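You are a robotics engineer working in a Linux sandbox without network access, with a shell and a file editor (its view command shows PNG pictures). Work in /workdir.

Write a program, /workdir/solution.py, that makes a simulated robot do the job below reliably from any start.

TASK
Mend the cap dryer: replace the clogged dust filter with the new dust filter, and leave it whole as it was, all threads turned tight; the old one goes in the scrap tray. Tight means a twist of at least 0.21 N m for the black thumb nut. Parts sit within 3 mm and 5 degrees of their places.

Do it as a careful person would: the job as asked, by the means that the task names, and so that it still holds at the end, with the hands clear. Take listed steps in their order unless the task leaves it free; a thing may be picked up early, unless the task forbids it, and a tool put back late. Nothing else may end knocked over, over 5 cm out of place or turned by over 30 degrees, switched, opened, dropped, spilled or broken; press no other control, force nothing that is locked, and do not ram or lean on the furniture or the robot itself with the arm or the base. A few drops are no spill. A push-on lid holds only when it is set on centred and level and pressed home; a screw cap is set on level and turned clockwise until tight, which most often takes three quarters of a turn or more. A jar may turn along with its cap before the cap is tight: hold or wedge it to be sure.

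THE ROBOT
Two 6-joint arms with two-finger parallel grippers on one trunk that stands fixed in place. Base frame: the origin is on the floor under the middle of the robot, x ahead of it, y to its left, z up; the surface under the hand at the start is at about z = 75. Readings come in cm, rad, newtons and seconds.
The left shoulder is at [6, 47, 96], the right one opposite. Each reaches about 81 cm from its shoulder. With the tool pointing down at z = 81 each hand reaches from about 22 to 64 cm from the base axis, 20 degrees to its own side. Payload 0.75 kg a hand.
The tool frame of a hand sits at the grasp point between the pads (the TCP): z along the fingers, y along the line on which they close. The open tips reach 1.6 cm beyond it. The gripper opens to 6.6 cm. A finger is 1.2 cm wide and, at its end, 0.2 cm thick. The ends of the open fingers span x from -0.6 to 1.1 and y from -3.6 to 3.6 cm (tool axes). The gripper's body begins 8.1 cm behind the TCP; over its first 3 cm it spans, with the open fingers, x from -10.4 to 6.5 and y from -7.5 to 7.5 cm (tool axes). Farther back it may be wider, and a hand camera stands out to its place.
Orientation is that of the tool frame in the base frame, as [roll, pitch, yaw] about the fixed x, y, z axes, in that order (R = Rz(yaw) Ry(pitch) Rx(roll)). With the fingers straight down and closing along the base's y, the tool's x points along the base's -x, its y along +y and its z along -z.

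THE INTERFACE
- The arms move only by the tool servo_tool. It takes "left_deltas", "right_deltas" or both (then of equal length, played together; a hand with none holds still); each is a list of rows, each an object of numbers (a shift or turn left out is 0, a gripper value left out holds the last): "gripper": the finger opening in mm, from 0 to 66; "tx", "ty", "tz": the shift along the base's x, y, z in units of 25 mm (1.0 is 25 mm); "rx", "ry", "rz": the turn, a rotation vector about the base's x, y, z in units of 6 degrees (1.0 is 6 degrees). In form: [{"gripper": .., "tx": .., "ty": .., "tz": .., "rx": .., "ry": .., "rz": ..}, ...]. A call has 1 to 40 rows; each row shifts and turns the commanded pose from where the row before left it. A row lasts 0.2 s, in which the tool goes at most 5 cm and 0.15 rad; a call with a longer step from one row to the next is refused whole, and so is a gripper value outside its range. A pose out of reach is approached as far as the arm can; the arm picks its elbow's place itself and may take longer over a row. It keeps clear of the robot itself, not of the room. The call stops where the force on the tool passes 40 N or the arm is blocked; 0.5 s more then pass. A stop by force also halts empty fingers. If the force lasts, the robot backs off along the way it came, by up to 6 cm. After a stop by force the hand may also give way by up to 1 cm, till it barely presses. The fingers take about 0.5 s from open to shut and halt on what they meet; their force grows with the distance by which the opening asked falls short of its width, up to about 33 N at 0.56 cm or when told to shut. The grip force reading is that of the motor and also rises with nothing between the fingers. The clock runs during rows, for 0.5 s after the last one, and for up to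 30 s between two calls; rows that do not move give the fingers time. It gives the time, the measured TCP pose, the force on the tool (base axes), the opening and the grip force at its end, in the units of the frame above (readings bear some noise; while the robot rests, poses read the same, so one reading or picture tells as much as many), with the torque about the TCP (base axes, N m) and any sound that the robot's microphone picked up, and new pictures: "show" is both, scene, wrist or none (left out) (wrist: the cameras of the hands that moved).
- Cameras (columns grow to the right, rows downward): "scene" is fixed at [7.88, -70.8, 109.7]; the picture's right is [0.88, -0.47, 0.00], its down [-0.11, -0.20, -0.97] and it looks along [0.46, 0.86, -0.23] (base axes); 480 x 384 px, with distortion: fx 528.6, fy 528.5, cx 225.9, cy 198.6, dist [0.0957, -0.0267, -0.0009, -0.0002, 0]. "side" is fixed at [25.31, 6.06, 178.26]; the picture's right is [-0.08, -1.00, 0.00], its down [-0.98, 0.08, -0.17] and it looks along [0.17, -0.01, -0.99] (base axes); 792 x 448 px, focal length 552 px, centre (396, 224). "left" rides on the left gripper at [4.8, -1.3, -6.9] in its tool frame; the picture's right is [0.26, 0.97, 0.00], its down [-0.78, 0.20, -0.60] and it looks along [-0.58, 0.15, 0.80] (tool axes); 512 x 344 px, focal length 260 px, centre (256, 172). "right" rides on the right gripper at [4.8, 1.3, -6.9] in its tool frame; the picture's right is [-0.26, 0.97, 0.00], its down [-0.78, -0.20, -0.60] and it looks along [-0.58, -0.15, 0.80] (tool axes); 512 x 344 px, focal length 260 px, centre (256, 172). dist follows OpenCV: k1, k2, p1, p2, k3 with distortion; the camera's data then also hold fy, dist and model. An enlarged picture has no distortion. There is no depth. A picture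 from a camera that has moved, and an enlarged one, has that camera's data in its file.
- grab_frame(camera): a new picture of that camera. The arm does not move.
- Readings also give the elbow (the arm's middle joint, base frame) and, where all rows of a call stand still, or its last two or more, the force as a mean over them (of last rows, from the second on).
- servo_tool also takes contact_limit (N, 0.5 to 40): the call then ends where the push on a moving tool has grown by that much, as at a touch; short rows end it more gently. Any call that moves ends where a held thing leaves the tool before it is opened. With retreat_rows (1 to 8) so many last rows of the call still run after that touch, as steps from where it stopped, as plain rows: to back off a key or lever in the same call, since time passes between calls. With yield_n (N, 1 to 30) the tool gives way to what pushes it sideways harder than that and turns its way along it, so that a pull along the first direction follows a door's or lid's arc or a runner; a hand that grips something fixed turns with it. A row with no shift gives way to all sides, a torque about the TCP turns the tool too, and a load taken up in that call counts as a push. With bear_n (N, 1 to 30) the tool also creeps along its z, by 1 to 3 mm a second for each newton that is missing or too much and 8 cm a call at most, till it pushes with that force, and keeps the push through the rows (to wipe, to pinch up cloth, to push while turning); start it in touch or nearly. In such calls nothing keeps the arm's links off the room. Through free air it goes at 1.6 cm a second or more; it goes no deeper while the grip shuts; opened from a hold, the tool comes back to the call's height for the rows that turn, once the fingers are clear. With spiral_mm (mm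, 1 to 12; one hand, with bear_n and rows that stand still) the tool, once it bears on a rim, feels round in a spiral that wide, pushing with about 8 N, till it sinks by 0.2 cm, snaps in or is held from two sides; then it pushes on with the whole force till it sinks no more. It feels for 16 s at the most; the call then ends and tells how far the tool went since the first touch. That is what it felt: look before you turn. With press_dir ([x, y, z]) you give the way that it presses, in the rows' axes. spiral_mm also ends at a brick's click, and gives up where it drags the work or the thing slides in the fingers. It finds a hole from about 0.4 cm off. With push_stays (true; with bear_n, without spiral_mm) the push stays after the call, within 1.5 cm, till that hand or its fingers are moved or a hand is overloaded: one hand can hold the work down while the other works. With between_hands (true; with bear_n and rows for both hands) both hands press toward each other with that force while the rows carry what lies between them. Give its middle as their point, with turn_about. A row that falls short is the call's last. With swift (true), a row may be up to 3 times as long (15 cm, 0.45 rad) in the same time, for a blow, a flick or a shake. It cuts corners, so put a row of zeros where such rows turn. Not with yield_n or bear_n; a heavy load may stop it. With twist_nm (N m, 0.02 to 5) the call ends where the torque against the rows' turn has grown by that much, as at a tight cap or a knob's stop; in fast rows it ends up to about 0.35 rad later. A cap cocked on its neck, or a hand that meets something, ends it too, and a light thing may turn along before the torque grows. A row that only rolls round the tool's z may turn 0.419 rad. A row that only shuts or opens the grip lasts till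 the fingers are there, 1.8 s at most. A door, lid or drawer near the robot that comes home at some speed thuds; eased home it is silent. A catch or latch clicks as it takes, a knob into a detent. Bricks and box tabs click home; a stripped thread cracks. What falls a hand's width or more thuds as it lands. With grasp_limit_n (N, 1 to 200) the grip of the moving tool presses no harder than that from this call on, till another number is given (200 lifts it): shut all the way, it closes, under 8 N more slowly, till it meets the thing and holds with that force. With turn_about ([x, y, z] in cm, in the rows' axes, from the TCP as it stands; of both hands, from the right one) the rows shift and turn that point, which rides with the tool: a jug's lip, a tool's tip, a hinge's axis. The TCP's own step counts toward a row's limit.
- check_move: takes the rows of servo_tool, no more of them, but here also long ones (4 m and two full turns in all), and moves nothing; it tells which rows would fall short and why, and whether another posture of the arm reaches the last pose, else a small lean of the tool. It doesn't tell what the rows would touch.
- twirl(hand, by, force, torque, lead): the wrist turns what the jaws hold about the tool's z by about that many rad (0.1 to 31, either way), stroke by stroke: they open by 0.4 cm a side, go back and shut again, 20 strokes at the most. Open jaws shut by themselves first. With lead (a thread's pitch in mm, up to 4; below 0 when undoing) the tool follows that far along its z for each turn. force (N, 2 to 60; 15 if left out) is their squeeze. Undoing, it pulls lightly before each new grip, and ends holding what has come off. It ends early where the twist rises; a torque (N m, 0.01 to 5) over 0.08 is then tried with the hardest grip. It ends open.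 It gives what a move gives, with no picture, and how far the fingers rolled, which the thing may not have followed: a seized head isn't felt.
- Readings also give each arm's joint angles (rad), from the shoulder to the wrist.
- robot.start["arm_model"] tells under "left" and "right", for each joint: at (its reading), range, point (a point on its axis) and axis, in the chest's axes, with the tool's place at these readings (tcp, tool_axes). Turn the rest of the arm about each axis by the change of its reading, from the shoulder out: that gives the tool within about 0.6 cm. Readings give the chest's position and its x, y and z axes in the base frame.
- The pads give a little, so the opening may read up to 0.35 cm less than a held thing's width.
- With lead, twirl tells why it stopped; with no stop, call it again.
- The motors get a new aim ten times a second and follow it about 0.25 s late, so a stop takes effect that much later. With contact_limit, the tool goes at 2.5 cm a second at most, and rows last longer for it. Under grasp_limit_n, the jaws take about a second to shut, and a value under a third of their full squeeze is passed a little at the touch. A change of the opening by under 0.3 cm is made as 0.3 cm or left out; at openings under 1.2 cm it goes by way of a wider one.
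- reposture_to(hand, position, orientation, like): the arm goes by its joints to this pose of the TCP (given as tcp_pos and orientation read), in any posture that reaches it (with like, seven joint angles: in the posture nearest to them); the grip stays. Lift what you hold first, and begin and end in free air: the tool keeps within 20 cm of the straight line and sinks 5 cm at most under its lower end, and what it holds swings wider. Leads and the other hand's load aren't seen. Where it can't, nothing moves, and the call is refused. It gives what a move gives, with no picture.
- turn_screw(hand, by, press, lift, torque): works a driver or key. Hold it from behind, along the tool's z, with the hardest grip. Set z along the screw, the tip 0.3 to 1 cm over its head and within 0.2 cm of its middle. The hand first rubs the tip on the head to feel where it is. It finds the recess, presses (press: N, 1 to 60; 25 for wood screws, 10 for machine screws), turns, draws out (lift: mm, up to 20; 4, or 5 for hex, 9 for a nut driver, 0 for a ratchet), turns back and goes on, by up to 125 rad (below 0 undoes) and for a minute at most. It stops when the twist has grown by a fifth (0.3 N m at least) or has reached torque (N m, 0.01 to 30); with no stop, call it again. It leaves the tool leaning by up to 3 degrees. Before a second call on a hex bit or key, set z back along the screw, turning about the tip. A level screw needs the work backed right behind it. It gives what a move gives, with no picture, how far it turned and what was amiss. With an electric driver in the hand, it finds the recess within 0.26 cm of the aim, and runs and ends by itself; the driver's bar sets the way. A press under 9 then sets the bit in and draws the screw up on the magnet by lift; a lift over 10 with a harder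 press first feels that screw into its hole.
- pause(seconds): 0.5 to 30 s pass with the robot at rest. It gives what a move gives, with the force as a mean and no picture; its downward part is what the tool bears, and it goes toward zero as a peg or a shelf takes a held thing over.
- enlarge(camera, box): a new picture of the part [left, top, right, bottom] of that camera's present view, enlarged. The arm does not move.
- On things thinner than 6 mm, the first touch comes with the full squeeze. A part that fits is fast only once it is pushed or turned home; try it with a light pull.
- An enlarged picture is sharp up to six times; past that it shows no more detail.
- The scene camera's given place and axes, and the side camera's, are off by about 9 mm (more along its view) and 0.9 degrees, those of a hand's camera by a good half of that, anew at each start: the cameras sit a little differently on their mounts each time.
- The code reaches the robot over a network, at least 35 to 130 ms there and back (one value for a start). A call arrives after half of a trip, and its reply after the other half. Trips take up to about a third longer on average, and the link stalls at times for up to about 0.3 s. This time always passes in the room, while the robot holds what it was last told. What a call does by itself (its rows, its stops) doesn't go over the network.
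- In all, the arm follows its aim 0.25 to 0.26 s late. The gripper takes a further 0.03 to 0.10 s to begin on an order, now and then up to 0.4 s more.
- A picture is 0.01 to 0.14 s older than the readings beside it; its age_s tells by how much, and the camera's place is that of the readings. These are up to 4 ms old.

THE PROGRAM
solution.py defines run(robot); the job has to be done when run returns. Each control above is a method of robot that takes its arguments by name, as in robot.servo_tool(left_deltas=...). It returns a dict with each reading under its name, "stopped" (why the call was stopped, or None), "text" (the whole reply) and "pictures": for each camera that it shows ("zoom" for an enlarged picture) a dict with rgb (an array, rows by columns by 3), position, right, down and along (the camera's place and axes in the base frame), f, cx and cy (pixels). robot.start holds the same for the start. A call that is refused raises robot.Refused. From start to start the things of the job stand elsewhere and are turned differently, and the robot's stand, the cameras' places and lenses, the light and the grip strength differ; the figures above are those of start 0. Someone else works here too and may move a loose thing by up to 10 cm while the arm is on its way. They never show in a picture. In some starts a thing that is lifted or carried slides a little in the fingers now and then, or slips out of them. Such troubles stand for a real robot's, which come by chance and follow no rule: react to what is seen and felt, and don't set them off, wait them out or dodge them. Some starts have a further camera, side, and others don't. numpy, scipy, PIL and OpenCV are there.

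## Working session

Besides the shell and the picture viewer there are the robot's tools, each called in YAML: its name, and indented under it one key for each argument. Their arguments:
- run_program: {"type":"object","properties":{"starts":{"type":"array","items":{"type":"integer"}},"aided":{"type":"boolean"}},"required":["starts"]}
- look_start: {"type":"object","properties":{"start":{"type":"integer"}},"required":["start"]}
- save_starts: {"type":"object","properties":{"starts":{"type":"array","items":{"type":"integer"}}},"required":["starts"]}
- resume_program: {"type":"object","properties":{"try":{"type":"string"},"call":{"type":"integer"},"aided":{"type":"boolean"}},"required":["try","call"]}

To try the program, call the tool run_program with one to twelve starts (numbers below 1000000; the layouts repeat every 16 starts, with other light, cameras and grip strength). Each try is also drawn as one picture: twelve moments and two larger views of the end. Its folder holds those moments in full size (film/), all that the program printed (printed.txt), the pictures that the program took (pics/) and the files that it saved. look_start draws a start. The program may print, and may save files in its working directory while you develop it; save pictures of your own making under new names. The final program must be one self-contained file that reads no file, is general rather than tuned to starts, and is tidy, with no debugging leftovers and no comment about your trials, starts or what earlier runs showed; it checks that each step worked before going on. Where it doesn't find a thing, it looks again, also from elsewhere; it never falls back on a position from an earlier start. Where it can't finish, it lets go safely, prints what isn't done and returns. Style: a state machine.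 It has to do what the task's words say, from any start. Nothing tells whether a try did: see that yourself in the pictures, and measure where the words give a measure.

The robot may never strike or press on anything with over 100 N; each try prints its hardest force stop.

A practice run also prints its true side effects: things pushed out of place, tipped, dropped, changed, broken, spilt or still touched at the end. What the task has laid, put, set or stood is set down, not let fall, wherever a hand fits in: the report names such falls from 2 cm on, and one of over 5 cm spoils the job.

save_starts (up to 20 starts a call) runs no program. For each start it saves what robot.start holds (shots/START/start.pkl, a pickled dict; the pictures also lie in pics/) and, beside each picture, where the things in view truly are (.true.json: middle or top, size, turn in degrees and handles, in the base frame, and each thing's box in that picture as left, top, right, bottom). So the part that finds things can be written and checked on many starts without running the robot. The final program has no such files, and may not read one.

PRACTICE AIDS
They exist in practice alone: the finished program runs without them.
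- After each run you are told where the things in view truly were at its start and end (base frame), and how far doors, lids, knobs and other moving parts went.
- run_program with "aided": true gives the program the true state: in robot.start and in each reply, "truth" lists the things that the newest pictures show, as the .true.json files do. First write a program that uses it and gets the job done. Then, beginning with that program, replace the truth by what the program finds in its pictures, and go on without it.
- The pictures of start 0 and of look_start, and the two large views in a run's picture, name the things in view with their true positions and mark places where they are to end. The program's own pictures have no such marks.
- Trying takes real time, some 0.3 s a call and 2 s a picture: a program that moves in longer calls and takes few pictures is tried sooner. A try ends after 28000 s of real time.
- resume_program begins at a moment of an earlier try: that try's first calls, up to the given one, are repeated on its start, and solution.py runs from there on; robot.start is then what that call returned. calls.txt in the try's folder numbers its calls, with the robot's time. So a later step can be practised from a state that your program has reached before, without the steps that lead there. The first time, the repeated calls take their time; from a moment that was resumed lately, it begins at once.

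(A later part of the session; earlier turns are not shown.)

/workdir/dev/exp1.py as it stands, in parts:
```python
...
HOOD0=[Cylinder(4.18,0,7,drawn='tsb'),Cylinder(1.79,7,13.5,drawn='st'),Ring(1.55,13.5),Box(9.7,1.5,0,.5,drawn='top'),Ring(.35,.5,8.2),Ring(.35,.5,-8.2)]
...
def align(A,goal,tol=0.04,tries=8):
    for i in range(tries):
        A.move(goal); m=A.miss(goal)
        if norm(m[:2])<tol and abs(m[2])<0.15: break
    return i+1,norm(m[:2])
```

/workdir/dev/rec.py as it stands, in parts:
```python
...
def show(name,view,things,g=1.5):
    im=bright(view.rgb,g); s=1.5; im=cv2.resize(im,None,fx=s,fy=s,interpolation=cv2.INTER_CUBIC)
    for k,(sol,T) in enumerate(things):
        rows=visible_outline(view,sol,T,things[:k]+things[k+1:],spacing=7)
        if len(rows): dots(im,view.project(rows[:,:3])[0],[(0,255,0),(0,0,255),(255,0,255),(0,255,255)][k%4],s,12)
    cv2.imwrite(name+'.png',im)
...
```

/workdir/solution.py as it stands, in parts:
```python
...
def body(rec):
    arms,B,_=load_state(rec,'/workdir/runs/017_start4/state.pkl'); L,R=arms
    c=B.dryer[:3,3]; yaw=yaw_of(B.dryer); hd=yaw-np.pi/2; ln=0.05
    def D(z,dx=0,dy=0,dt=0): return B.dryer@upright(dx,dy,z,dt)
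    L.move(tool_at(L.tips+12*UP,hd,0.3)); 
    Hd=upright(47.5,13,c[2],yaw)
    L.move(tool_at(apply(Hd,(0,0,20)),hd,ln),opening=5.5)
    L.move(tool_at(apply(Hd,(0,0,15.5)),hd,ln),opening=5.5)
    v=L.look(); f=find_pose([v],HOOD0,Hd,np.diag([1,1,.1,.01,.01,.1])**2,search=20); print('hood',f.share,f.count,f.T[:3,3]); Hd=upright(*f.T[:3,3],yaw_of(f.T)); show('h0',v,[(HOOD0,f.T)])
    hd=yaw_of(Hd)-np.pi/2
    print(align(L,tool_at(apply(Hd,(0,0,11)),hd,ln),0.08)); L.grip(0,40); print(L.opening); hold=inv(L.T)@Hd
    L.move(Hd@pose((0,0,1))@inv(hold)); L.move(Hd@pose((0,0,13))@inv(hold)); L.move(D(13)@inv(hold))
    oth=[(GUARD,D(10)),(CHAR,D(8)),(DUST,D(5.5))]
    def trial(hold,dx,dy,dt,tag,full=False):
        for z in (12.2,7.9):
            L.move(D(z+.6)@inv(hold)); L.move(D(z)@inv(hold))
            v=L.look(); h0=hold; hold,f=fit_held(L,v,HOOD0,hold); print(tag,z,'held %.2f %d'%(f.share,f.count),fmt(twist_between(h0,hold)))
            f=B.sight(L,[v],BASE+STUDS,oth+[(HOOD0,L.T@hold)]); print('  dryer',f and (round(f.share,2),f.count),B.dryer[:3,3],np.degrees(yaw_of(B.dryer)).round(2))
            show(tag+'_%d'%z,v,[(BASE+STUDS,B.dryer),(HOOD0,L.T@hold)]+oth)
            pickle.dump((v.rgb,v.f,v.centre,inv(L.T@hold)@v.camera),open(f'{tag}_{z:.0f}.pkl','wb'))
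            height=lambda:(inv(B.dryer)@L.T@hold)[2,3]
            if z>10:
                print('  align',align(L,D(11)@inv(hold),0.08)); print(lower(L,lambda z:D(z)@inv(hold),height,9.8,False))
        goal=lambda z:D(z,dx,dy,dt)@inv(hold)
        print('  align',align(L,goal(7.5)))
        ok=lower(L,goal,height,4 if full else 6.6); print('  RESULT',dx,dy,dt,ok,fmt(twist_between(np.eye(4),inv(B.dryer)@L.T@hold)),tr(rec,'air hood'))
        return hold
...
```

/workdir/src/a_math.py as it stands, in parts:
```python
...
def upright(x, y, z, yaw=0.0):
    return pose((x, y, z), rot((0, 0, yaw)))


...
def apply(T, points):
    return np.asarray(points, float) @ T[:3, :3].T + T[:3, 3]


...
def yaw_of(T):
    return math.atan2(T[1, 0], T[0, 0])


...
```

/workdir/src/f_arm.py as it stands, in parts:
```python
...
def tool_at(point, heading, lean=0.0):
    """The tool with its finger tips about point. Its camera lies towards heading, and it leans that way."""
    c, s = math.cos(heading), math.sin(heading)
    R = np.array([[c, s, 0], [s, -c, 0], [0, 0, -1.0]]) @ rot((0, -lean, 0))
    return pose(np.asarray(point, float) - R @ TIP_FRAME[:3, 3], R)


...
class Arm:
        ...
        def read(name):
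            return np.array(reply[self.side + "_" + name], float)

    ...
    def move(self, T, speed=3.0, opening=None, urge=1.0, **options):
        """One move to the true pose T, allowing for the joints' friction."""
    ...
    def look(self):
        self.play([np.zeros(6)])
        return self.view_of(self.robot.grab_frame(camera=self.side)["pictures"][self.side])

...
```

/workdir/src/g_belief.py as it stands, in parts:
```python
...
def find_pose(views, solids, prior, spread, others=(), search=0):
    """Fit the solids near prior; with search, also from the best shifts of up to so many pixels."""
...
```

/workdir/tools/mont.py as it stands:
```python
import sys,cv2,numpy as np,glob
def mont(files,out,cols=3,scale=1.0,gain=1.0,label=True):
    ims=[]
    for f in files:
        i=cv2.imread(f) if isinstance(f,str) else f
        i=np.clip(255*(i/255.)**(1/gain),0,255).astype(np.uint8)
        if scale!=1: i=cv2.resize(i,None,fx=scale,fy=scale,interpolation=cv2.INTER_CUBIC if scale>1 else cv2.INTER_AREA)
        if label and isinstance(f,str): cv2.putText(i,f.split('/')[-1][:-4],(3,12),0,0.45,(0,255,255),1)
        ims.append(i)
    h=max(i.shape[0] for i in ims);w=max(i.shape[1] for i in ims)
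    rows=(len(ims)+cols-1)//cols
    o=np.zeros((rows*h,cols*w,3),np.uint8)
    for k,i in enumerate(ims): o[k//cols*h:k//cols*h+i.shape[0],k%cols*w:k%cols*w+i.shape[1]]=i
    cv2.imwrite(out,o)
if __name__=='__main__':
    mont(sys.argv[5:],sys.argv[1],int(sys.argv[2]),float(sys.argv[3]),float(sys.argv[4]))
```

View /workdir/v/m.png

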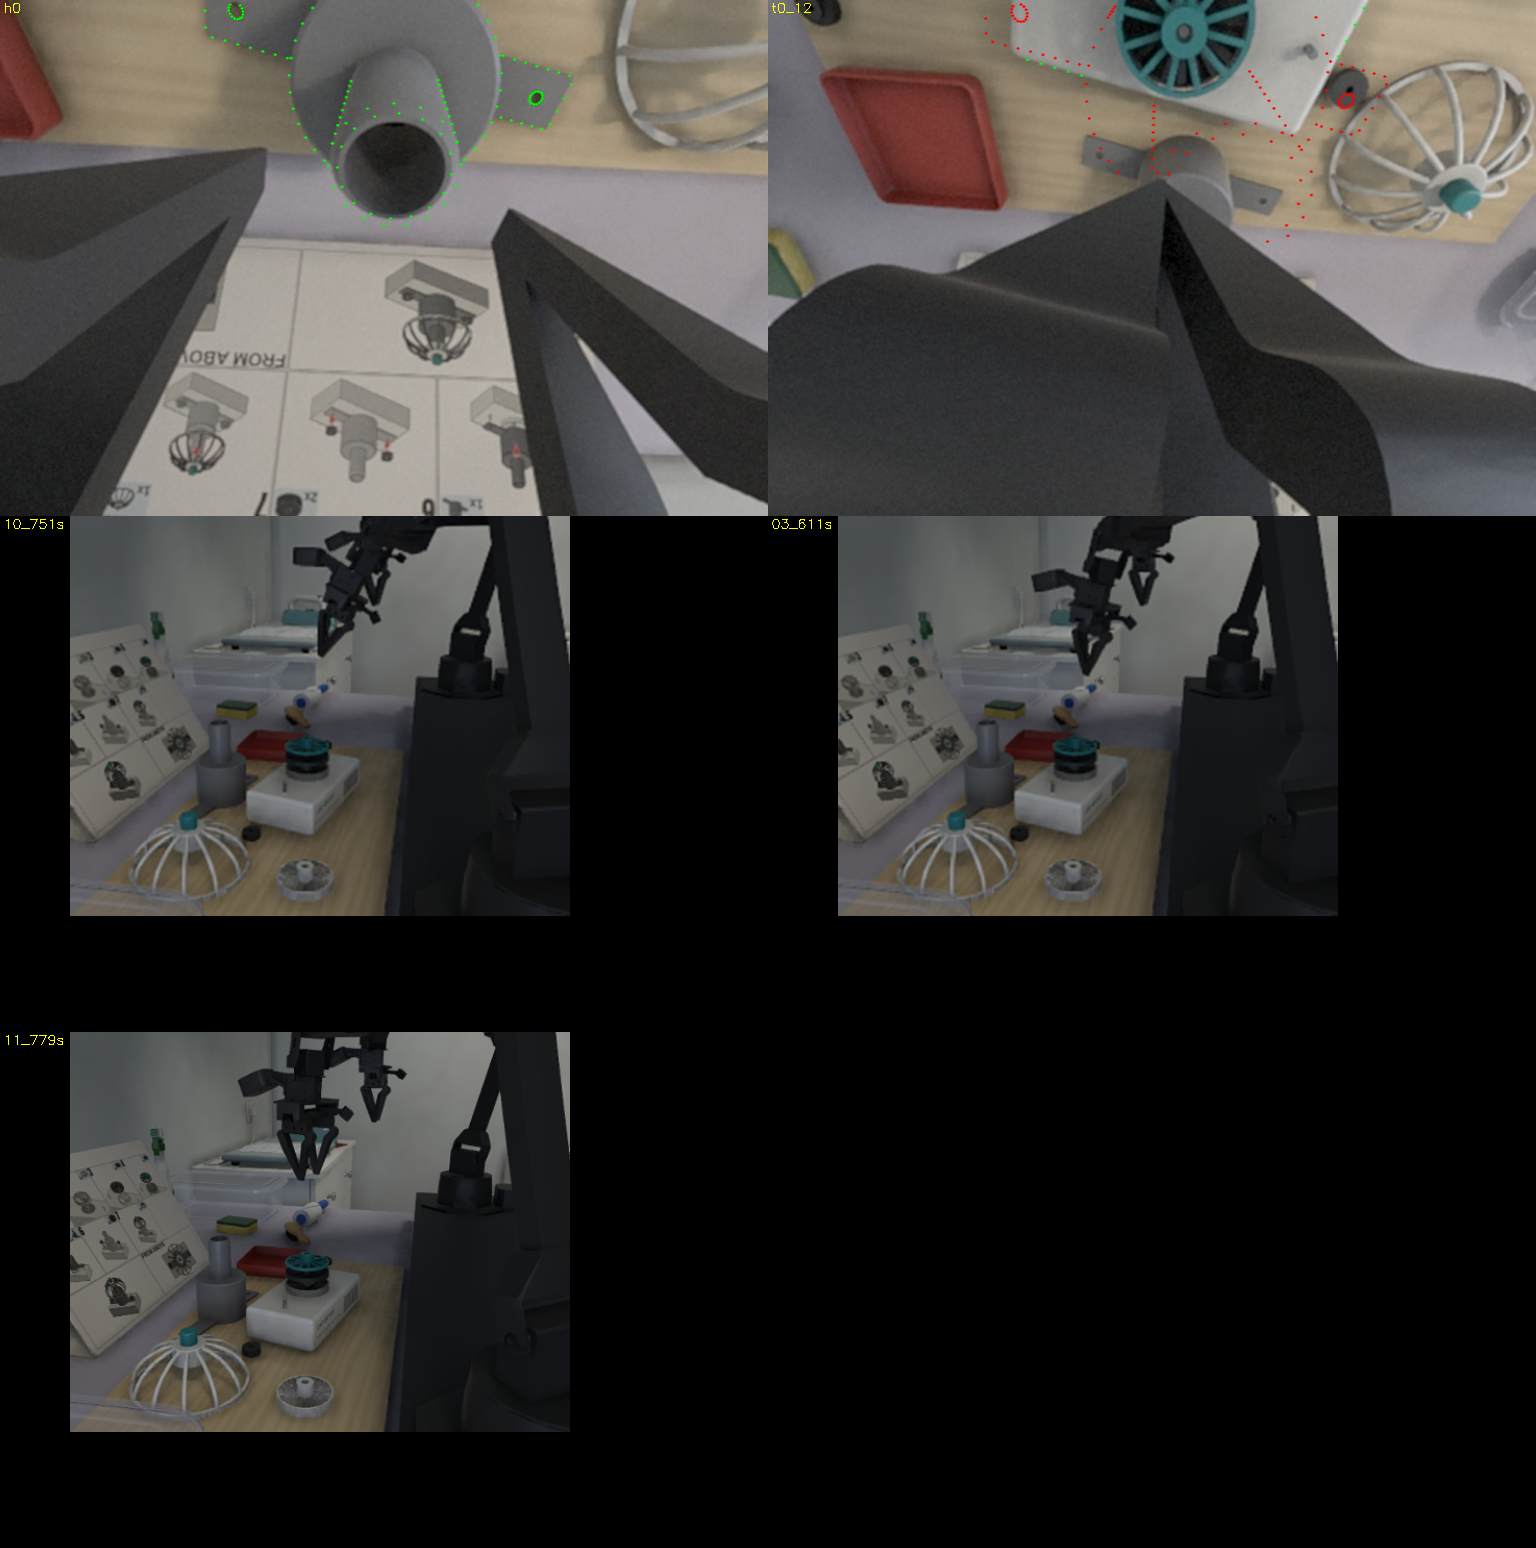

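```bash
cd /workdir && python3 - <<'EOF'
import pickle,numpy as np
L=pickle.load(open('runs/019_start4/log.pkl','rb'))
for n,k,r in L[:20]:
    print(n,len(k.get('left_deltas',[])),r.get('t'),r.get('left_tcp_pos'),r.get('left_orientation'),r.get('left_contact_force'),r.get('left_gripper_width'),r.get('stopped'),r.get('left_joint angles'))
EOF
rm -f v/m.png; python3 tools/mont.py v/m.png 3 1 1.4 runs/019_start4/film/0[0-5]*
```

```text
start 0 551.1 [22.59, 14.64, 85.93] [-2.948, 0.602, 2.398] [4.6, -6.9, -2.9] 6.6 None [1.107, 0.016, 0.0, 2.473, -0.595, 0.031, 0.894]
servo_tool 6 552.9 [23.15, 14.35, 98.32] [3.136, 0.346, 2.868] [-2.4, 6.7, -2.7] 6.6 None [1.241, -0.061, 0.0, 1.943, -0.325, 1.084, 1.094]
servo_tool 9 555.3 [48.08, 13.24, 96.25] [3.096, 0.051, 2.897] [-12.0, 9.7, -2.2] 5.51 None [0.7, 0.677, 0.0, 0.876, -0.063, 1.564, 0.456]
servo_tool 2 556.3 [48.09, 12.96, 92.91] [3.119, 0.07, 2.878] [14.5, -12.1, 1.1] 5.51 None [0.698, 0.667, 0.0, 1.007, -0.051, 1.415, 0.442]
servo_tool 1 557.1 [48.09, 12.96, 92.92] [3.119, 0.072, 2.878] [14.5, -11.6, 0.6] 5.51 None [0.698, 0.665, 0.0, 1.009, -0.051, 1.414, 0.442]
grab_frame 0 None None None None None None None
servo_tool 2 558.4 [48.51, 12.58, 90.85] [-3.136, 0.122, 2.875] [2.2, -2.8, 22.9] 5.48 None [0.698, 0.653, 0.0, 1.103, -0.049, 1.272, 0.442]
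servo_tool 1 559.2 [48.53, 12.59, 90.83] [-3.136, 0.117, 2.875] [-18.0, 13.0, 32.6] 5.48 None [0.696, 0.658, 0.0, 1.096, -0.045, 1.281, 0.44]
servo_tool 1 560.1 [48.54, 12.57, 90.88] [-3.138, 0.117, 2.875] [1.1, -2.3, 0.9] 5.51 stopped in row 1 (left hand): the force on the tool passed its limit at 41 N (the readings are from after the stop); the commanded pose is now the measured one [0.696, 0.658, 0.0, 1.094, -0.047, 1.281, 0.44]
servo_tool 1 560.9 [48.55, 12.54, 90.83] [-3.136, 0.119, 2.875] [3.3, -3.7, 26.5] 5.48 None [0.696, 0.658, 0.0, 1.096, -0.045, 1.278, 0.44]
servo_tool 1 562.0 [48.56, 12.53, 90.87] [-3.138, 0.119, 2.875] [4.2, -2.5, 2.9] 5.51 stopped in row 1 (left hand): the force on the tool passed its limit at 40 N (the readings are from after the stop); the commanded pose is now the measured one [0.696, 0.658, 0.0, 1.093, -0.047, 1.281, 0.442]
servo_tool 1 562.8 [48.6, 12.52, 90.83] [-3.136, 0.122, 2.875] [3.8, -3.7, 26.2] 5.48 None [0.696, 0.658, 0.0, 1.094, -0.047, 1.278, 0.44]
servo_tool 1 563.6 [48.6, 12.53, 90.82] [-3.137, 0.119, 2.876] [-14.7, 11.7, 34.7] 5.51 None [0.696, 0.661, 0.0, 1.091, -0.047, 1.283, 0.442]
servo_tool 1 564.5 [48.62, 12.51, 90.89] [-3.138, 0.119, 2.878] [3.1, -3.9, 1.4] 5.51 stopped in row 1 (left hand): the force on the tool passed its limit at 43 N (the readings are from after the stop); the commanded pose is now the measured one [0.696, 0.661, 0.0, 1.087, -0.047, 1.285, 0.443]
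servo_tool 1 565.6 [48.67, 12.48, 91.02] [-3.133, 0.121, 2.875] [-3.2, 1.6, -0.5] 0.0 None [0.696, 0.66, 0.0, 1.087, -0.045, 1.283, 0.438]
servo_tool 1 566.4 [48.59, 12.59, 91.46] [-3.137, 0.115, 2.874] [1.6, -1.6, -4.9] 0.0 None [0.696, 0.656, 0.0, 1.075, -0.045, 1.304, 0.438]
servo_tool 5 568.0 [49.07, 12.22, 103.95] [-3.129, 0.126, 2.896] [-13.3, 11.1, -6.0] 0.0 None [0.695, 0.737, 0.0, 0.511, -0.044, 1.777, 0.436]
servo_tool 5 569.6 [34.54, 9.4, 104.91] [-3.133, 0.127, 2.878] [7.7, -12.2, 4.1] 0.0 None [0.953, 0.325, 0.0, 1.173, -0.073, 1.541, 0.688]
servo_tool 1 570.3 [34.8, 9.5, 103.58] [-3.128, 0.127, 2.892] [7.0, -9.4, 3.2] 0.0 None [0.946, 0.323, 0.0, 1.222, -0.072, 1.492, 0.696]
servo_tool 1 571.1 [34.82, 9.47, 103.32] [-3.126, 0.127, 2.89] [5.6, -7.2, 4.5] 0.0 None [0.946, 0.323, 0.0, 1.23, -0.07, 1.482, 0.695]
```

```bash
cd /workdir && python3 - <<'EOF'
s=open('solution.py').read()
s=s.replace("print(align(L,tool_at(apply(Hd,(0,0,11)),hd,ln),0.08));","align(L,tool_at(apply(Hd,(0,0,14.5)),hd,ln),0.1); L.move(tool_at(apply(Hd,(0,0,11.3)),hd,ln),0.5); print(align(L,tool_at(apply(Hd,(0,0,11)),hd,ln),0.08));")
s=s.replace("L.move(D(z+.6)@inv(hold)); L.move(D(z)@inv(hold))","L.move(D(z+.6)@inv(hold),.5); L.move(D(z)@inv(hold))")
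s=s.replace("hold=inv(L.T)@Hd","assert L.opening>3; hold=inv(L.T)@Hd")
open('solution.py','w').write(s)
EOF
```

```text
(no output)
```

resume_program:
  try: "017_start4"
  call: 231
  aided: true

```text
start 4: the program ran to its end; ended at 568 s after 17 calls; force stops 0; side effects: none; picture: runs/020_start4/film.png
truly, at the start (base frame, cm): dryer base middle [34.0, 10.4, 81.5], turned -103.0 degrees; dust filter middle [29.4, 32.5, 77.0], turned 156.0 degrees; air hood middle [34.0, 10.4, 88.0], turned -103.0 degrees; dome cage middle [34.0, 10.4, 93.1], turned -103.0 degrees; black thumb nut middle [35.9, 18.4, 82.5], turned -103.0 degrees; black thumb nut middle [32.2, 2.4, 82.5], turned -103.0 degrees; dryer scrap top [46.4, -11.9, 76.2], turned -90.0 degrees; cap dryer board middle [36.6, 12.6, 75.4], turned -90.0 degrees; scrap tray middle [46.4, -11.9, 77.0], turned -90.0 degrees; cap dryer leaflet middle [70.8, 7.0, 88.3], turned -91.0 degrees; box lid middle [51.3, 60.8, 85.0], turned -88.0 degrees
truly, at the end (base frame, cm): dryer base middle [34.1, 10.2, 81.5], turned -103.0 degrees; dust filter middle [29.5, 32.3, 77.0], turned 156.0 degrees; charcoal filter middle [34.1, 10.3, 84.8], turned -101.0 degrees; filter guard middle [34.1, 10.3, 86.6], turned -101.0 degrees; air hood middle [47.3, 7.8, 82.5], turned -101.0 degrees; dome cage middle [45.0, 32.1, 79.7], turned -11.0 degrees; black thumb nut middle [39.5, 23.5, 76.5], turned -92.0 degrees; black thumb nut middle [35.9, -17.1, 76.5], turned -96.0 degrees; clogged dust filter middle [34.1, 10.3, 82.5], turned -103.0 degrees; dryer scrap top [46.4, -12.1, 76.2], turned -91.0 degrees; cap dryer board middle [36.7, 12.4, 75.4], turned -90.0 degrees; cap dryer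 leaflet middle [70.8, 7.0, 88.3], turned -91.0 degrees; scrap tray middle [46.4, -12.1, 77.0], turned -91.0 degrees; cap brush middle [45.9, -32.8, 76.6], turned -62.0 degrees; lint roller roll middle [47.2, -50.7, 77.6], turned to 0.0 degrees (shut 0.0, open 360.0); lint roller middle [46.5, -55.8, 77.6], turned 82.0 degrees
truly, parts that move: lint roller roll turns from 0 (shut) to 360 (open) degrees: 0 at the start, 0 to 0 on the way, 0 at the end
```

```bash
cd /workdir && cat runs/020_start4/log.txt | grep -v "step" ; tail -22 runs/020_start4/log.txt;  rm -f v/m.png; python3 tools/mont.py v/m.png 2 1 1 runs/020_start4/{t0_12,t0_7,f_7,e}.png
```

```text
hood 0.7425149700598802 124 [47.6  13.07 75.6 ]
(7, 0.07253293400294017)
0.0
Traceback (most recent call last):
  File "<string>", line 35, in run
  File "solution.py", line 12, in body
    align(L,tool_at(apply(Hd,(0,0,14.5)),hd,ln),0.1); L.move(tool_at(apply(Hd,(0,0,11.3)),hd,ln),0.5); print(align(L,tool_at(apply(Hd,(0,0,11)),hd,ln),0.08)); L.grip(0,40); print(L.opening); assert L.opening>3; hold=inv(L.T)@Hd
                                                                                                                                                                                                      ^^^^^^^^^^^
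AssertionError
hood 0.7425149700598802 124 [47.6  13.07 75.6 ]
(7, 0.07253293400294017)
0.0
Traceback (most recent call last):
  File "<string>", line 35, in run
  File "solution.py", line 12, in body
    align(L,tool_at(apply(Hd,(0,0,14.5)),hd,ln),0.1); L.move(tool_at(apply(Hd,(0,0,11.3)),hd,ln),0.5); print(align(L,tool_at(apply(Hd,(0,0,11)),hd,ln),0.08)); L.grip(0,40); print(L.opening); assert L.opening>3; hold=inv(L.T)@Hd
                                                                                                                                                                                                      ^^^^^^^^^^^
AssertionError[ WARN:0@0.019] global loadsave.cpp:275 findDecoder imread_('runs/020_start4/t0_12.png'): can't open/read file: check file path/integrity
Traceback (most recent call last):
  File "/workdir/tools/mont.py", line 16, in <module>
    mont(sys.argv[5:],sys.argv[1],int(sys.argv[2]),float(sys.argv[3]),float(sys.argv[4]))
    ~~~~^^^^^^^^^^^^^^^^^^^^^^^^^^^^^^^^^^^^^^^^^^^^^^^^^^^^^^^^^^^^^^^^^^^^^^^^^^^^^^^^^
  File "/workdir/tools/mont.py", line 6, in mont
    i=np.clip(255*(i/255.)**(1/gain),0,255).astype(np.uint8)
                   ~^~~~~
TypeError: unsupported operand type(s) for /: 'NoneType' and 'float'
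```

View /workdir/v/m.png

```text
The path /workdir/v/m.png does not exist. Please provide a valid path.
```

```bash
cd /workdir && python3 - <<'EOF'
import pickle,numpy as np
L=pickle.load(open('runs/020_start4/log.pkl','rb'))
for n,k,r in L[:20]:
    print(n,len(k.get('left_deltas',[])),r.get('t'),r.get('left_tcp_pos'),r.get('left_contact_force'),r.get('left_gripper_width'),r.get('stopped'),[t['centre'] for t in r.get('truth',[]) if t['name']=='air hood'])
L=pickle.load(open('runs/019_start4/log.pkl','rb'))
for n,k,r in L[:20]:
    print(n,len(k.get('left_deltas',[])),r.get('t'),r.get('left_tcp_pos'),r.get('left_contact_force'),r.get('left_gripper_width'),[t['centre'] for t in r.get('truth',[]) if t['name']=='air hood'])
EOF
ls runs/020_start4/film; tail -20 runs/020_start4/calls.txt; cat runs/020_start4/printed.txt
```

```text
start 0 551.1 [22.59, 14.64, 85.93] [4.6, -6.9, -2.9] 6.6 None [[48.1, 13.4, 82.5]]
servo_tool 6 552.9 [23.16, 14.4, 98.33] [-2.4, 6.7, -2.7] 6.6 None [[48.1, 13.4, 82.5]]
servo_tool 9 555.3 [48.05, 13.24, 96.2] [-12.1, 9.7, -2.3] 5.51 None [[48.1, 13.4, 82.5]]
servo_tool 2 556.3 [48.1, 12.9, 92.95] [14.4, -12.0, 1.2] 5.51 None [[48.1, 13.4, 82.5]]
servo_tool 1 557.1 [48.1, 12.9, 92.96] [11.8, -9.4, -0.1] 5.51 None [[48.1, 13.4, 82.5]]
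grab_frame 0 None None None None None [[48.1, 13.4, 82.5]]
servo_tool 1 558.1 [48.05, 13.15, 91.49] [6.8, -6.3, 1.4] 5.51 None [[47.4, 8.3, 82.6]]
servo_tool 1 558.8 [48.29, 13.12, 92.19] [-10.5, 9.2, -2.2] 5.51 None [[47.4, 8.2, 82.5]]
servo_tool 1 559.6 [48.36, 13.24, 91.87] [-10.9, 10.0, -2.3] 5.51 None [[47.4, 8.2, 82.5]]
servo_tool 7 561.6 [48.55, 13.15, 88.8] [2.2, -0.7, 5.0] 5.48 None [[47.4, 8.1, 82.5]]
servo_tool 1 562.4 [48.51, 13.23, 88.48] [5.7, -4.5, 3.1] 5.48 None [[47.4, 8.1, 82.5]]
servo_tool 1 563.1 [48.32, 13.36, 88.16] [7.3, -6.3, 0.8] 5.51 None [[47.4, 8.0, 82.5]]
servo_tool 1 563.9 [48.27, 13.23, 88.05] [5.4, -3.5, -0.5] 5.51 None [[47.3, 7.8, 82.5]]
servo_tool 1 564.7 [48.12, 13.15, 88.15] [-5.2, 4.5, -2.4] 5.51 None [[47.3, 7.8, 82.5]]
servo_tool 1 565.4 [48.21, 13.14, 88.16] [-0.7, 0.4, -0.2] 5.51 None [[47.3, 7.8, 82.5]]
servo_tool 1 566.3 [48.22, 13.14, 88.17] [-0.4, 0.1, -0.7] 5.51 None [[47.3, 7.8, 82.5]]
servo_tool 1 567.1 [48.28, 13.08, 88.22] [-3.6, 3.4, -2.8] 5.51 None [[47.3, 7.8, 82.5]]
servo_tool 1 568.2 [48.36, 13.14, 88.39] [-0.7, 0.7, -0.6] 0.0 None [[47.3, 7.8, 82.5]]
start 0 551.1 [22.59, 14.64, 85.93] [4.6, -6.9, -2.9] 6.6 [[48.1, 13.4, 82.5]]
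servo_tool 6 552.9 [23.15, 14.35, 98.32] [-2.4, 6.7, -2.7] 6.6 [[48.1, 13.4, 82.5]]
servo_tool 9 555.3 [48.08, 13.24, 96.25] [-12.0, 9.7, -2.2] 5.51 [[48.1, 13.4, 82.5]]
servo_tool 2 556.3 [48.09, 12.96, 92.91] [14.5, -12.1, 1.1] 5.51 [[48.1, 13.4, 82.5]]
servo_tool 1 557.1 [48.09, 12.96, 92.92] [14.5, -11.6, 0.6] 5.51 [[48.1, 13.4, 82.5]]
grab_frame 0 None None None None [[48.1, 13.4, 82.5]]
servo_tool 2 558.4 [48.51, 12.58, 90.85] [2.2, -2.8, 22.9] 5.48 [[48.5, 11.3, 82.5]]
servo_tool 1 559.2 [48.53, 12.59, 90.83] [-18.0, 13.0, 32.6] 5.48 [[48.5, 11.3, 82.5]]
servo_tool 1 560.1 [48.54, 12.57, 90.88] [1.1, -2.3, 0.9] 5.51 [[48.5, 11.2, 82.5]]
servo_tool 1 560.9 [48.55, 12.54, 90.83] [3.3, -3.7, 26.5] 5.48 [[48.5, 11.2, 82.5]]
servo_tool 1 562.0 [48.56, 12.53, 90.87] [4.2, -2.5, 2.9] 5.51 [[48.6, 11.2, 82.5]]
servo_tool 1 562.8 [48.6, 12.52, 90.83] [3.8, -3.7, 26.2] 5.48 [[48.6, 11.2, 82.5]]
servo_tool 1 563.6 [48.6, 12.53, 90.82] [-14.7, 11.7, 34.7] 5.51 [[48.6, 11.2, 82.5]]
servo_tool 1 564.5 [48.62, 12.51, 90.89] [3.1, -3.9, 1.4] 5.51 [[48.6, 11.2, 82.5]]
servo_tool 1 565.6 [48.67, 12.48, 91.02] [-3.2, 1.6, -0.5] 0.0 [[48.7, 11.5, 82.5]]
servo_tool 1 566.4 [48.59, 12.59, 91.46] [1.6, -1.6, -4.9] 0.0 [[48.7, 11.5, 82.5]]
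servo_tool 5 568.0 [49.07, 12.22, 103.95] [-13.3, 11.1, -6.0] 0.0 [[48.7, 11.5, 82.5]]
servo_tool 5 569.6 [34.54, 9.4, 104.91] [7.7, -12.2, 4.1] 0.0 [[48.7, 11.5, 82.5]]
servo_tool 1 570.3 [34.8, 9.5, 103.58] [7.0, -9.4, 3.2] 0.0 [[48.7, 11.5, 82.5]]
servo_tool 1 571.1 [34.82, 9.47, 103.32] [5.6, -7.2, 4.5] 0.0 [[48.7, 11.5, 82.5]]
00_551s.png
01_551s.png
02_551s.png
03_551s.png
04_551s.png
05_551s.png
06_568s.png
07_568s.png
08_568s.png
09_568s.png
10_568s.png
11_568s.png
229 550.9 s servo_tool
230 550.9 s grab_frame
231 551.1 s enlarge
232 552.9 s servo_tool
233 555.3 s servo_tool
234 556.3 s servo_tool
235 557.1 s servo_tool
236 557.1 s grab_frame
237 558.1 s servo_tool
238 558.8 s servo_tool
239 559.6 s servo_tool
240 561.6 s servo_tool
241 562.4 s servo_tool
242 563.1 s servo_tool
243 563.9 s servo_tool
244 564.7 s servo_tool
245 565.4 s servo_tool
246 566.3 s servo_tool
247 567.1 s servo_tool
248 568.2 s servo_tool
```

```bash
cd /workdir && python3 - <<'EOF'
s=open('solution.py').read()
a=s.index("    v=L.look(); f=find_pose"); b=s.index("align(L,tool_at(apply(Hd,(0,0,14.5))")
s=s[:a]+"""    for i,z in enumerate((14.5,19,15,14.5)):
        L.move(tool_at(apply(Hd,(0,0,z)),hd,ln)); 
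        v=L.look(); f=find_pose([v],HOOD0,upright(*tr(rec,'air hood')[0][0][:2],c[2],yaw),np.diag([1,1,.1,.01,.01,.1])**2,search=20); print('hood',f.share,f.count,f.T[:3,3]); show('h%d'%i,v,[(HOOD0,f.T)])
        if i: Hd=upright(*f.T[:3,3],yaw_of(f.T)); hd=yaw_of(Hd)-np.pi/2
    """+s[b:]
open('solution.py','w').write(s)
EOF
```

```text
(no output)
```

resume_program:
  try: "017_start4"
  call: 231
  aided: true

```text
start 4: the program ran to its end; ended at 782 s after 272 calls; force stops 0; side effects: none; picture: runs/021_start4/film.png
truly, at the start (base frame, cm): dryer base middle [34.0, 10.4, 81.5], turned -103.0 degrees; dust filter middle [29.4, 32.5, 77.0], turned 156.0 degrees; air hood middle [34.0, 10.4, 88.0], turned -103.0 degrees; dome cage middle [34.0, 10.4, 93.1], turned -103.0 degrees; black thumb nut middle [35.9, 18.4, 82.5], turned -103.0 degrees; black thumb nut middle [32.2, 2.4, 82.5], turned -103.0 degrees; dryer scrap top [46.4, -11.9, 76.2], turned -90.0 degrees; cap dryer board middle [36.6, 12.6, 75.4], turned -90.0 degrees; scrap tray middle [46.4, -11.9, 77.0], turned -90.0 degrees; cap dryer leaflet middle [70.8, 7.0, 88.3], turned -91.0 degrees; box lid middle [51.3, 60.8, 85.0], turned -88.0 degrees
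truly, at the end (base frame, cm): dryer base middle [34.1, 10.2, 81.5], turned -103.0 degrees; dust filter middle [29.5, 32.3, 77.0], turned 156.0 degrees; charcoal filter middle [34.1, 10.2, 84.8], turned -93.0 degrees; filter guard middle [34.1, 10.2, 86.6], turned -93.0 degrees; air hood middle [34.1, 10.2, 88.0], turned -103.0 degrees; dome cage middle [45.0, 32.1, 79.7], turned -11.0 degrees; black thumb nut middle [39.5, 23.5, 76.5], turned -92.0 degrees; black thumb nut middle [35.9, -17.1, 76.5], turned -96.0 degrees; clogged dust filter middle [34.1, 10.3, 82.5], turned -103.0 degrees; dryer scrap top [46.4, -12.1, 76.2], turned -91.0 degrees; cap dryer board middle [36.7, 12.4, 75.4], turned -90.0 degrees; scrap tray middle [46.4, -12.1, 77.0], turned -91.0 degrees; cap brush middle [45.9, -32.8, 76.6], turned -62.0 degrees; cap dryer leaflet middle [70.8, 7.0, 88.3], turned -91.0 degrees; lint roller roll middle [47.2, -50.7, 77.6], turned to 0.0 degrees (shut 0.0, open 360.0); lint roller middle [46.5, -55.8, 77.6], turned 82.0 degrees
truly, parts that move: lint roller roll turns from 0 (shut) to 360 (open) degrees: 0 at the start, 0 to 0 on the way, 0 at the end
```

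```bash
cd /workdir && cat runs/021_start4/log.txt | grep -v "step" ; tail -22 runs/021_start4/log.txt;  rm -f v/m.png; python3 tools/mont.py v/m.png 2 1 1 runs/021_start4/{t0_12,t0_7,f_7,e}.png
```

```text
hood 0.7602339181286549 130 [47.62 13.1  75.65]
hood 0.8059701492537313 108 [47.62 13.12 75.62]
hood 0.7468354430379747 118 [47.59 13.09 75.66]
hood 0.7515151515151515 124 [47.6  13.09 75.64]
(6, 0.026086565801890577)
3.4
t0 12.2 held 0.72 132 [ 0.06  0.08 -0.02] [-0.3  0.8  0. ]
  dryer None [33.58 10.02 75.73] -102.59
  align (3, 0.0692550632039024)
False
t0 7.9 held 0.65 120 [ 0.   -0.01 -0.02] [ 0.  -0.1 -0.1]
  dryer None [33.58 10.02 75.73] -102.59
  align (7, 0.014051192528349774)
  RESULT 0 0 0 True [-0.03  0.02  6.59] [ 0.2 -0.2  0.1] [([34.0, 10.3, 89.2], -102.0, 1)]
t1 12.2 held 0.72 132 [-0.03 -0.01  0.02] [ 0.  -0.1  0.1]
  dryer None [33.58 10.02 75.73] -102.59
  align (2, 0.0372837423874184)
True
t1 7.9 held 0.62 116 [-0.   -0.02 -0.03] [ 0.1 -0.2 -0. ]
  dryer None [33.58 10.02 75.73] -102.59
  align (6, 0.02630130424016305)
  RESULT 0.15 0 0 False [0.28 0.05 7.15] [ 0.2 -0.1 -0. ] [([34.0, 10.0, 89.7], -103.0, 1)]
t2 12.2 held 0.74 136 [0.01 0.07 0.03] [-0.4  0.2  0. ]
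  dryer None [33.58 10.02 75.73] -102.59
  align (4, 0.0765480492754361)
False
t2 7.9 held 0.65 120 [-0.   -0.01 -0.03] [ 0.1 -0.2 -0. ]
  dryer None [33.58 10.02 75.73] -102.59
  align (2, 0.013421507379679315)
  RESULT -0.15 0 0 True [-0.02  0.1   6.42] [ 0.2 -0.2  0. ] [([34.1, 10.3, 89.0], -103.0, 1)]
t3 12.2 held 0.73 136 [-0.05  0.01  0.03] [-0.  -0.2 -0. ]
  dryer None [33.58 10.02 75.73] -102.59
  align (3, 0.07529771745626838)
False
t3 7.9 held 0.64 120 [-0.   -0.01 -0.02] [ 0.  -0.1 -0. ]
  dryer None [33.58 10.02 75.73] -102.59
  align (5, 0.02887274415479148)
  RESULT 0 0.15 0 True [0.03 0.14 6.53] [ 0.3 -0.2 -0.2] [([34.1, 10.2, 89.1], -103.0, 1)]
t4 12.2 held 0.70 130 [0.07 0.   0.02] [0.  0.4 0. ]
  dryer None [33.58 10.02 75.73] -102.59
  align (2, 0.057375437959593135)
True
t4 7.9 held 0.69 128 [-0.   -0.01 -0.01] [ 0.  -0.1 -0.1]
  dryer None [33.58 10.02 75.73] -102.59
  align (2, 0.03633071596140962)
  RESULT 0 -0.15 0 True [ 0.03 -0.1   6.5 ] [ 0.1 -0.1 -0.1] [([33.9, 10.3, 89.1], -103.0, 1)]
t5 12.2 held 0.69 130 [-0.19 -0.01  0.02] [ 0.1 -0.9 -0. ]
  dryer None [33.58 10.02 75.73] -102.59
  align (7, 0.07303806044094277)
True
t5 7.9 held 0.60 114 [-0.01 -0.01 -0.01] [ 0.  -0.1 -0. ]
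  dryer None [33.58 10.02 75.73] -102.59
  align (3, 0.015467366520424058)
  RESULT 0 0 0.02 False [0.1  0.24 7.01] [ 0.4 -0.4  1.3] [([34.1, 10.2, 89.6], -101.0, 1)]
t6 12.2 held 0.68 128 [ 0.03 -0.02  0.  ] [0.1 0.2 0.2]
  dryer None [33.58 10.02 75.73] -102.59
  align (3, 0.0746953690177559)
True
t6 7.9 held 0.64 121 [-0.   -0.02 -0.02] [ 0.1 -0.1 -0.1]
  dryer None [33.58 10.02 75.73] -102.59
  align (1, 0.007906108899988953)
  RESULT 0 0 -0.02 False [0.15 0.16 7.15] [ 0.4 -0.2 -1.4] [([34.1, 10.2, 89.8], -104.0, 0)]
f 12.2 held 0.68 127 [0.08 0.1  0.01] [-0.4  0.5  0. ]
  dryer None [33.58 10.02 75.73] -102.59
  align (3, 0.010980340165843488)
False
f 7.9 held 0.65 123 [-0.   -0.01 -0.01] [ 0.  -0.1 -0.1]
  dryer None [33.58 10.02 75.73] -102.59
  align (8, 0.07046749552820038)
  RESULT 0 0 0 False [0.14 0.29 5.43] [ 0.7 -0.4 -0.1] [([34.1, 10.2, 88.0], -103.0, 0)]
[([34.1, 10.2, 88.0], -103.0, 0)] [([34.1, 10.2, 81.5], -103.0, 0)]
STATE at call 503
f 12.2 held 0.68 127 [0.08 0.1  0.01] [-0.4  0.5  0. ]
  dryer None [33.58 10.02 75.73] -102.59
  align (3, 0.010980340165843488)
False
f 7.9 held 0.65 123 [-0.   -0.01 -0.01] [ 0.  -0.1 -0.1]
  dryer None [33.58 10.02 75.73] -102.59
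  align (8, 0.07046749552820038)
     step 0.22 z 7.28 [0.01 0.07 0.  ] [-0. -0. -0.] [ 0.1 -0.4  2.4] 
     step 0.22 z 7.11 [0.04 0.04 0.  ] [-0.  -0.  -0.1] [ 2.1 -3.2  1.4] 
     step 0.22 z 6.82 [ 0.04  0.04 -0.  ] [ 0.1  0.1 -0.1] [ 2.2 -3.   2.8] 
     step 0.22 z 6.49 [0.04 0.04 0.  ] [ 0.  -0.2  0. ] [ 0.2 -1.   3.7] 
     step 0.22 z 6.30 [0.02 0.05 0.  ] [ 0. -0.  0.] [ 2.8 -2.6  2.4] 
     step 0.22 z 6.20 [ 0.03  0.07 -0.  ] [0.2 0.  0. ] [ 2.7 -2.6  2.8] 
     step 0.22 z 5.86 [-0.05  0.05 -0.  ] [ 0.2  0.2 -0. ] [ 0.7 -1.2  2.8] 
     step 0.22 z 5.60 [-0.04  0.04  0.  ] [-0.1 -0.   0.1] [ 1.1 -1.5  2.4] 
     step 0.22 z 5.47 [-0.03  0.02  0.  ] [-0.1 -0.   0.1] [ 3.2 -4.5  4.1] 
     step 0.22 z 5.45 [-0.1   0.08 -0.  ] [0.1 0.3 0.1] [ 4.8 -5.7  7.7] 
     step 0.33 z 5.44 [-0.11  0.09 -0.  ] [0.1 0.4 0.1] [ 2.5 -4.1 12.3] 
     step 0.44 z 5.43 [-0.11  0.09 -0.  ] [0.5 0.6 0.1] [ 3.9 -4.3 15.1] 
  RESULT 0 0 0 False [0.14 0.29 5.43] [ 0.7 -0.4 -0.1] [([34.1, 10.2, 88.0], -103.0, 0)]
[([34.1, 10.2, 88.0], -103.0, 0)] [([34.1, 10.2, 81.5], -103.0, 0)]
STATE at call 503
```

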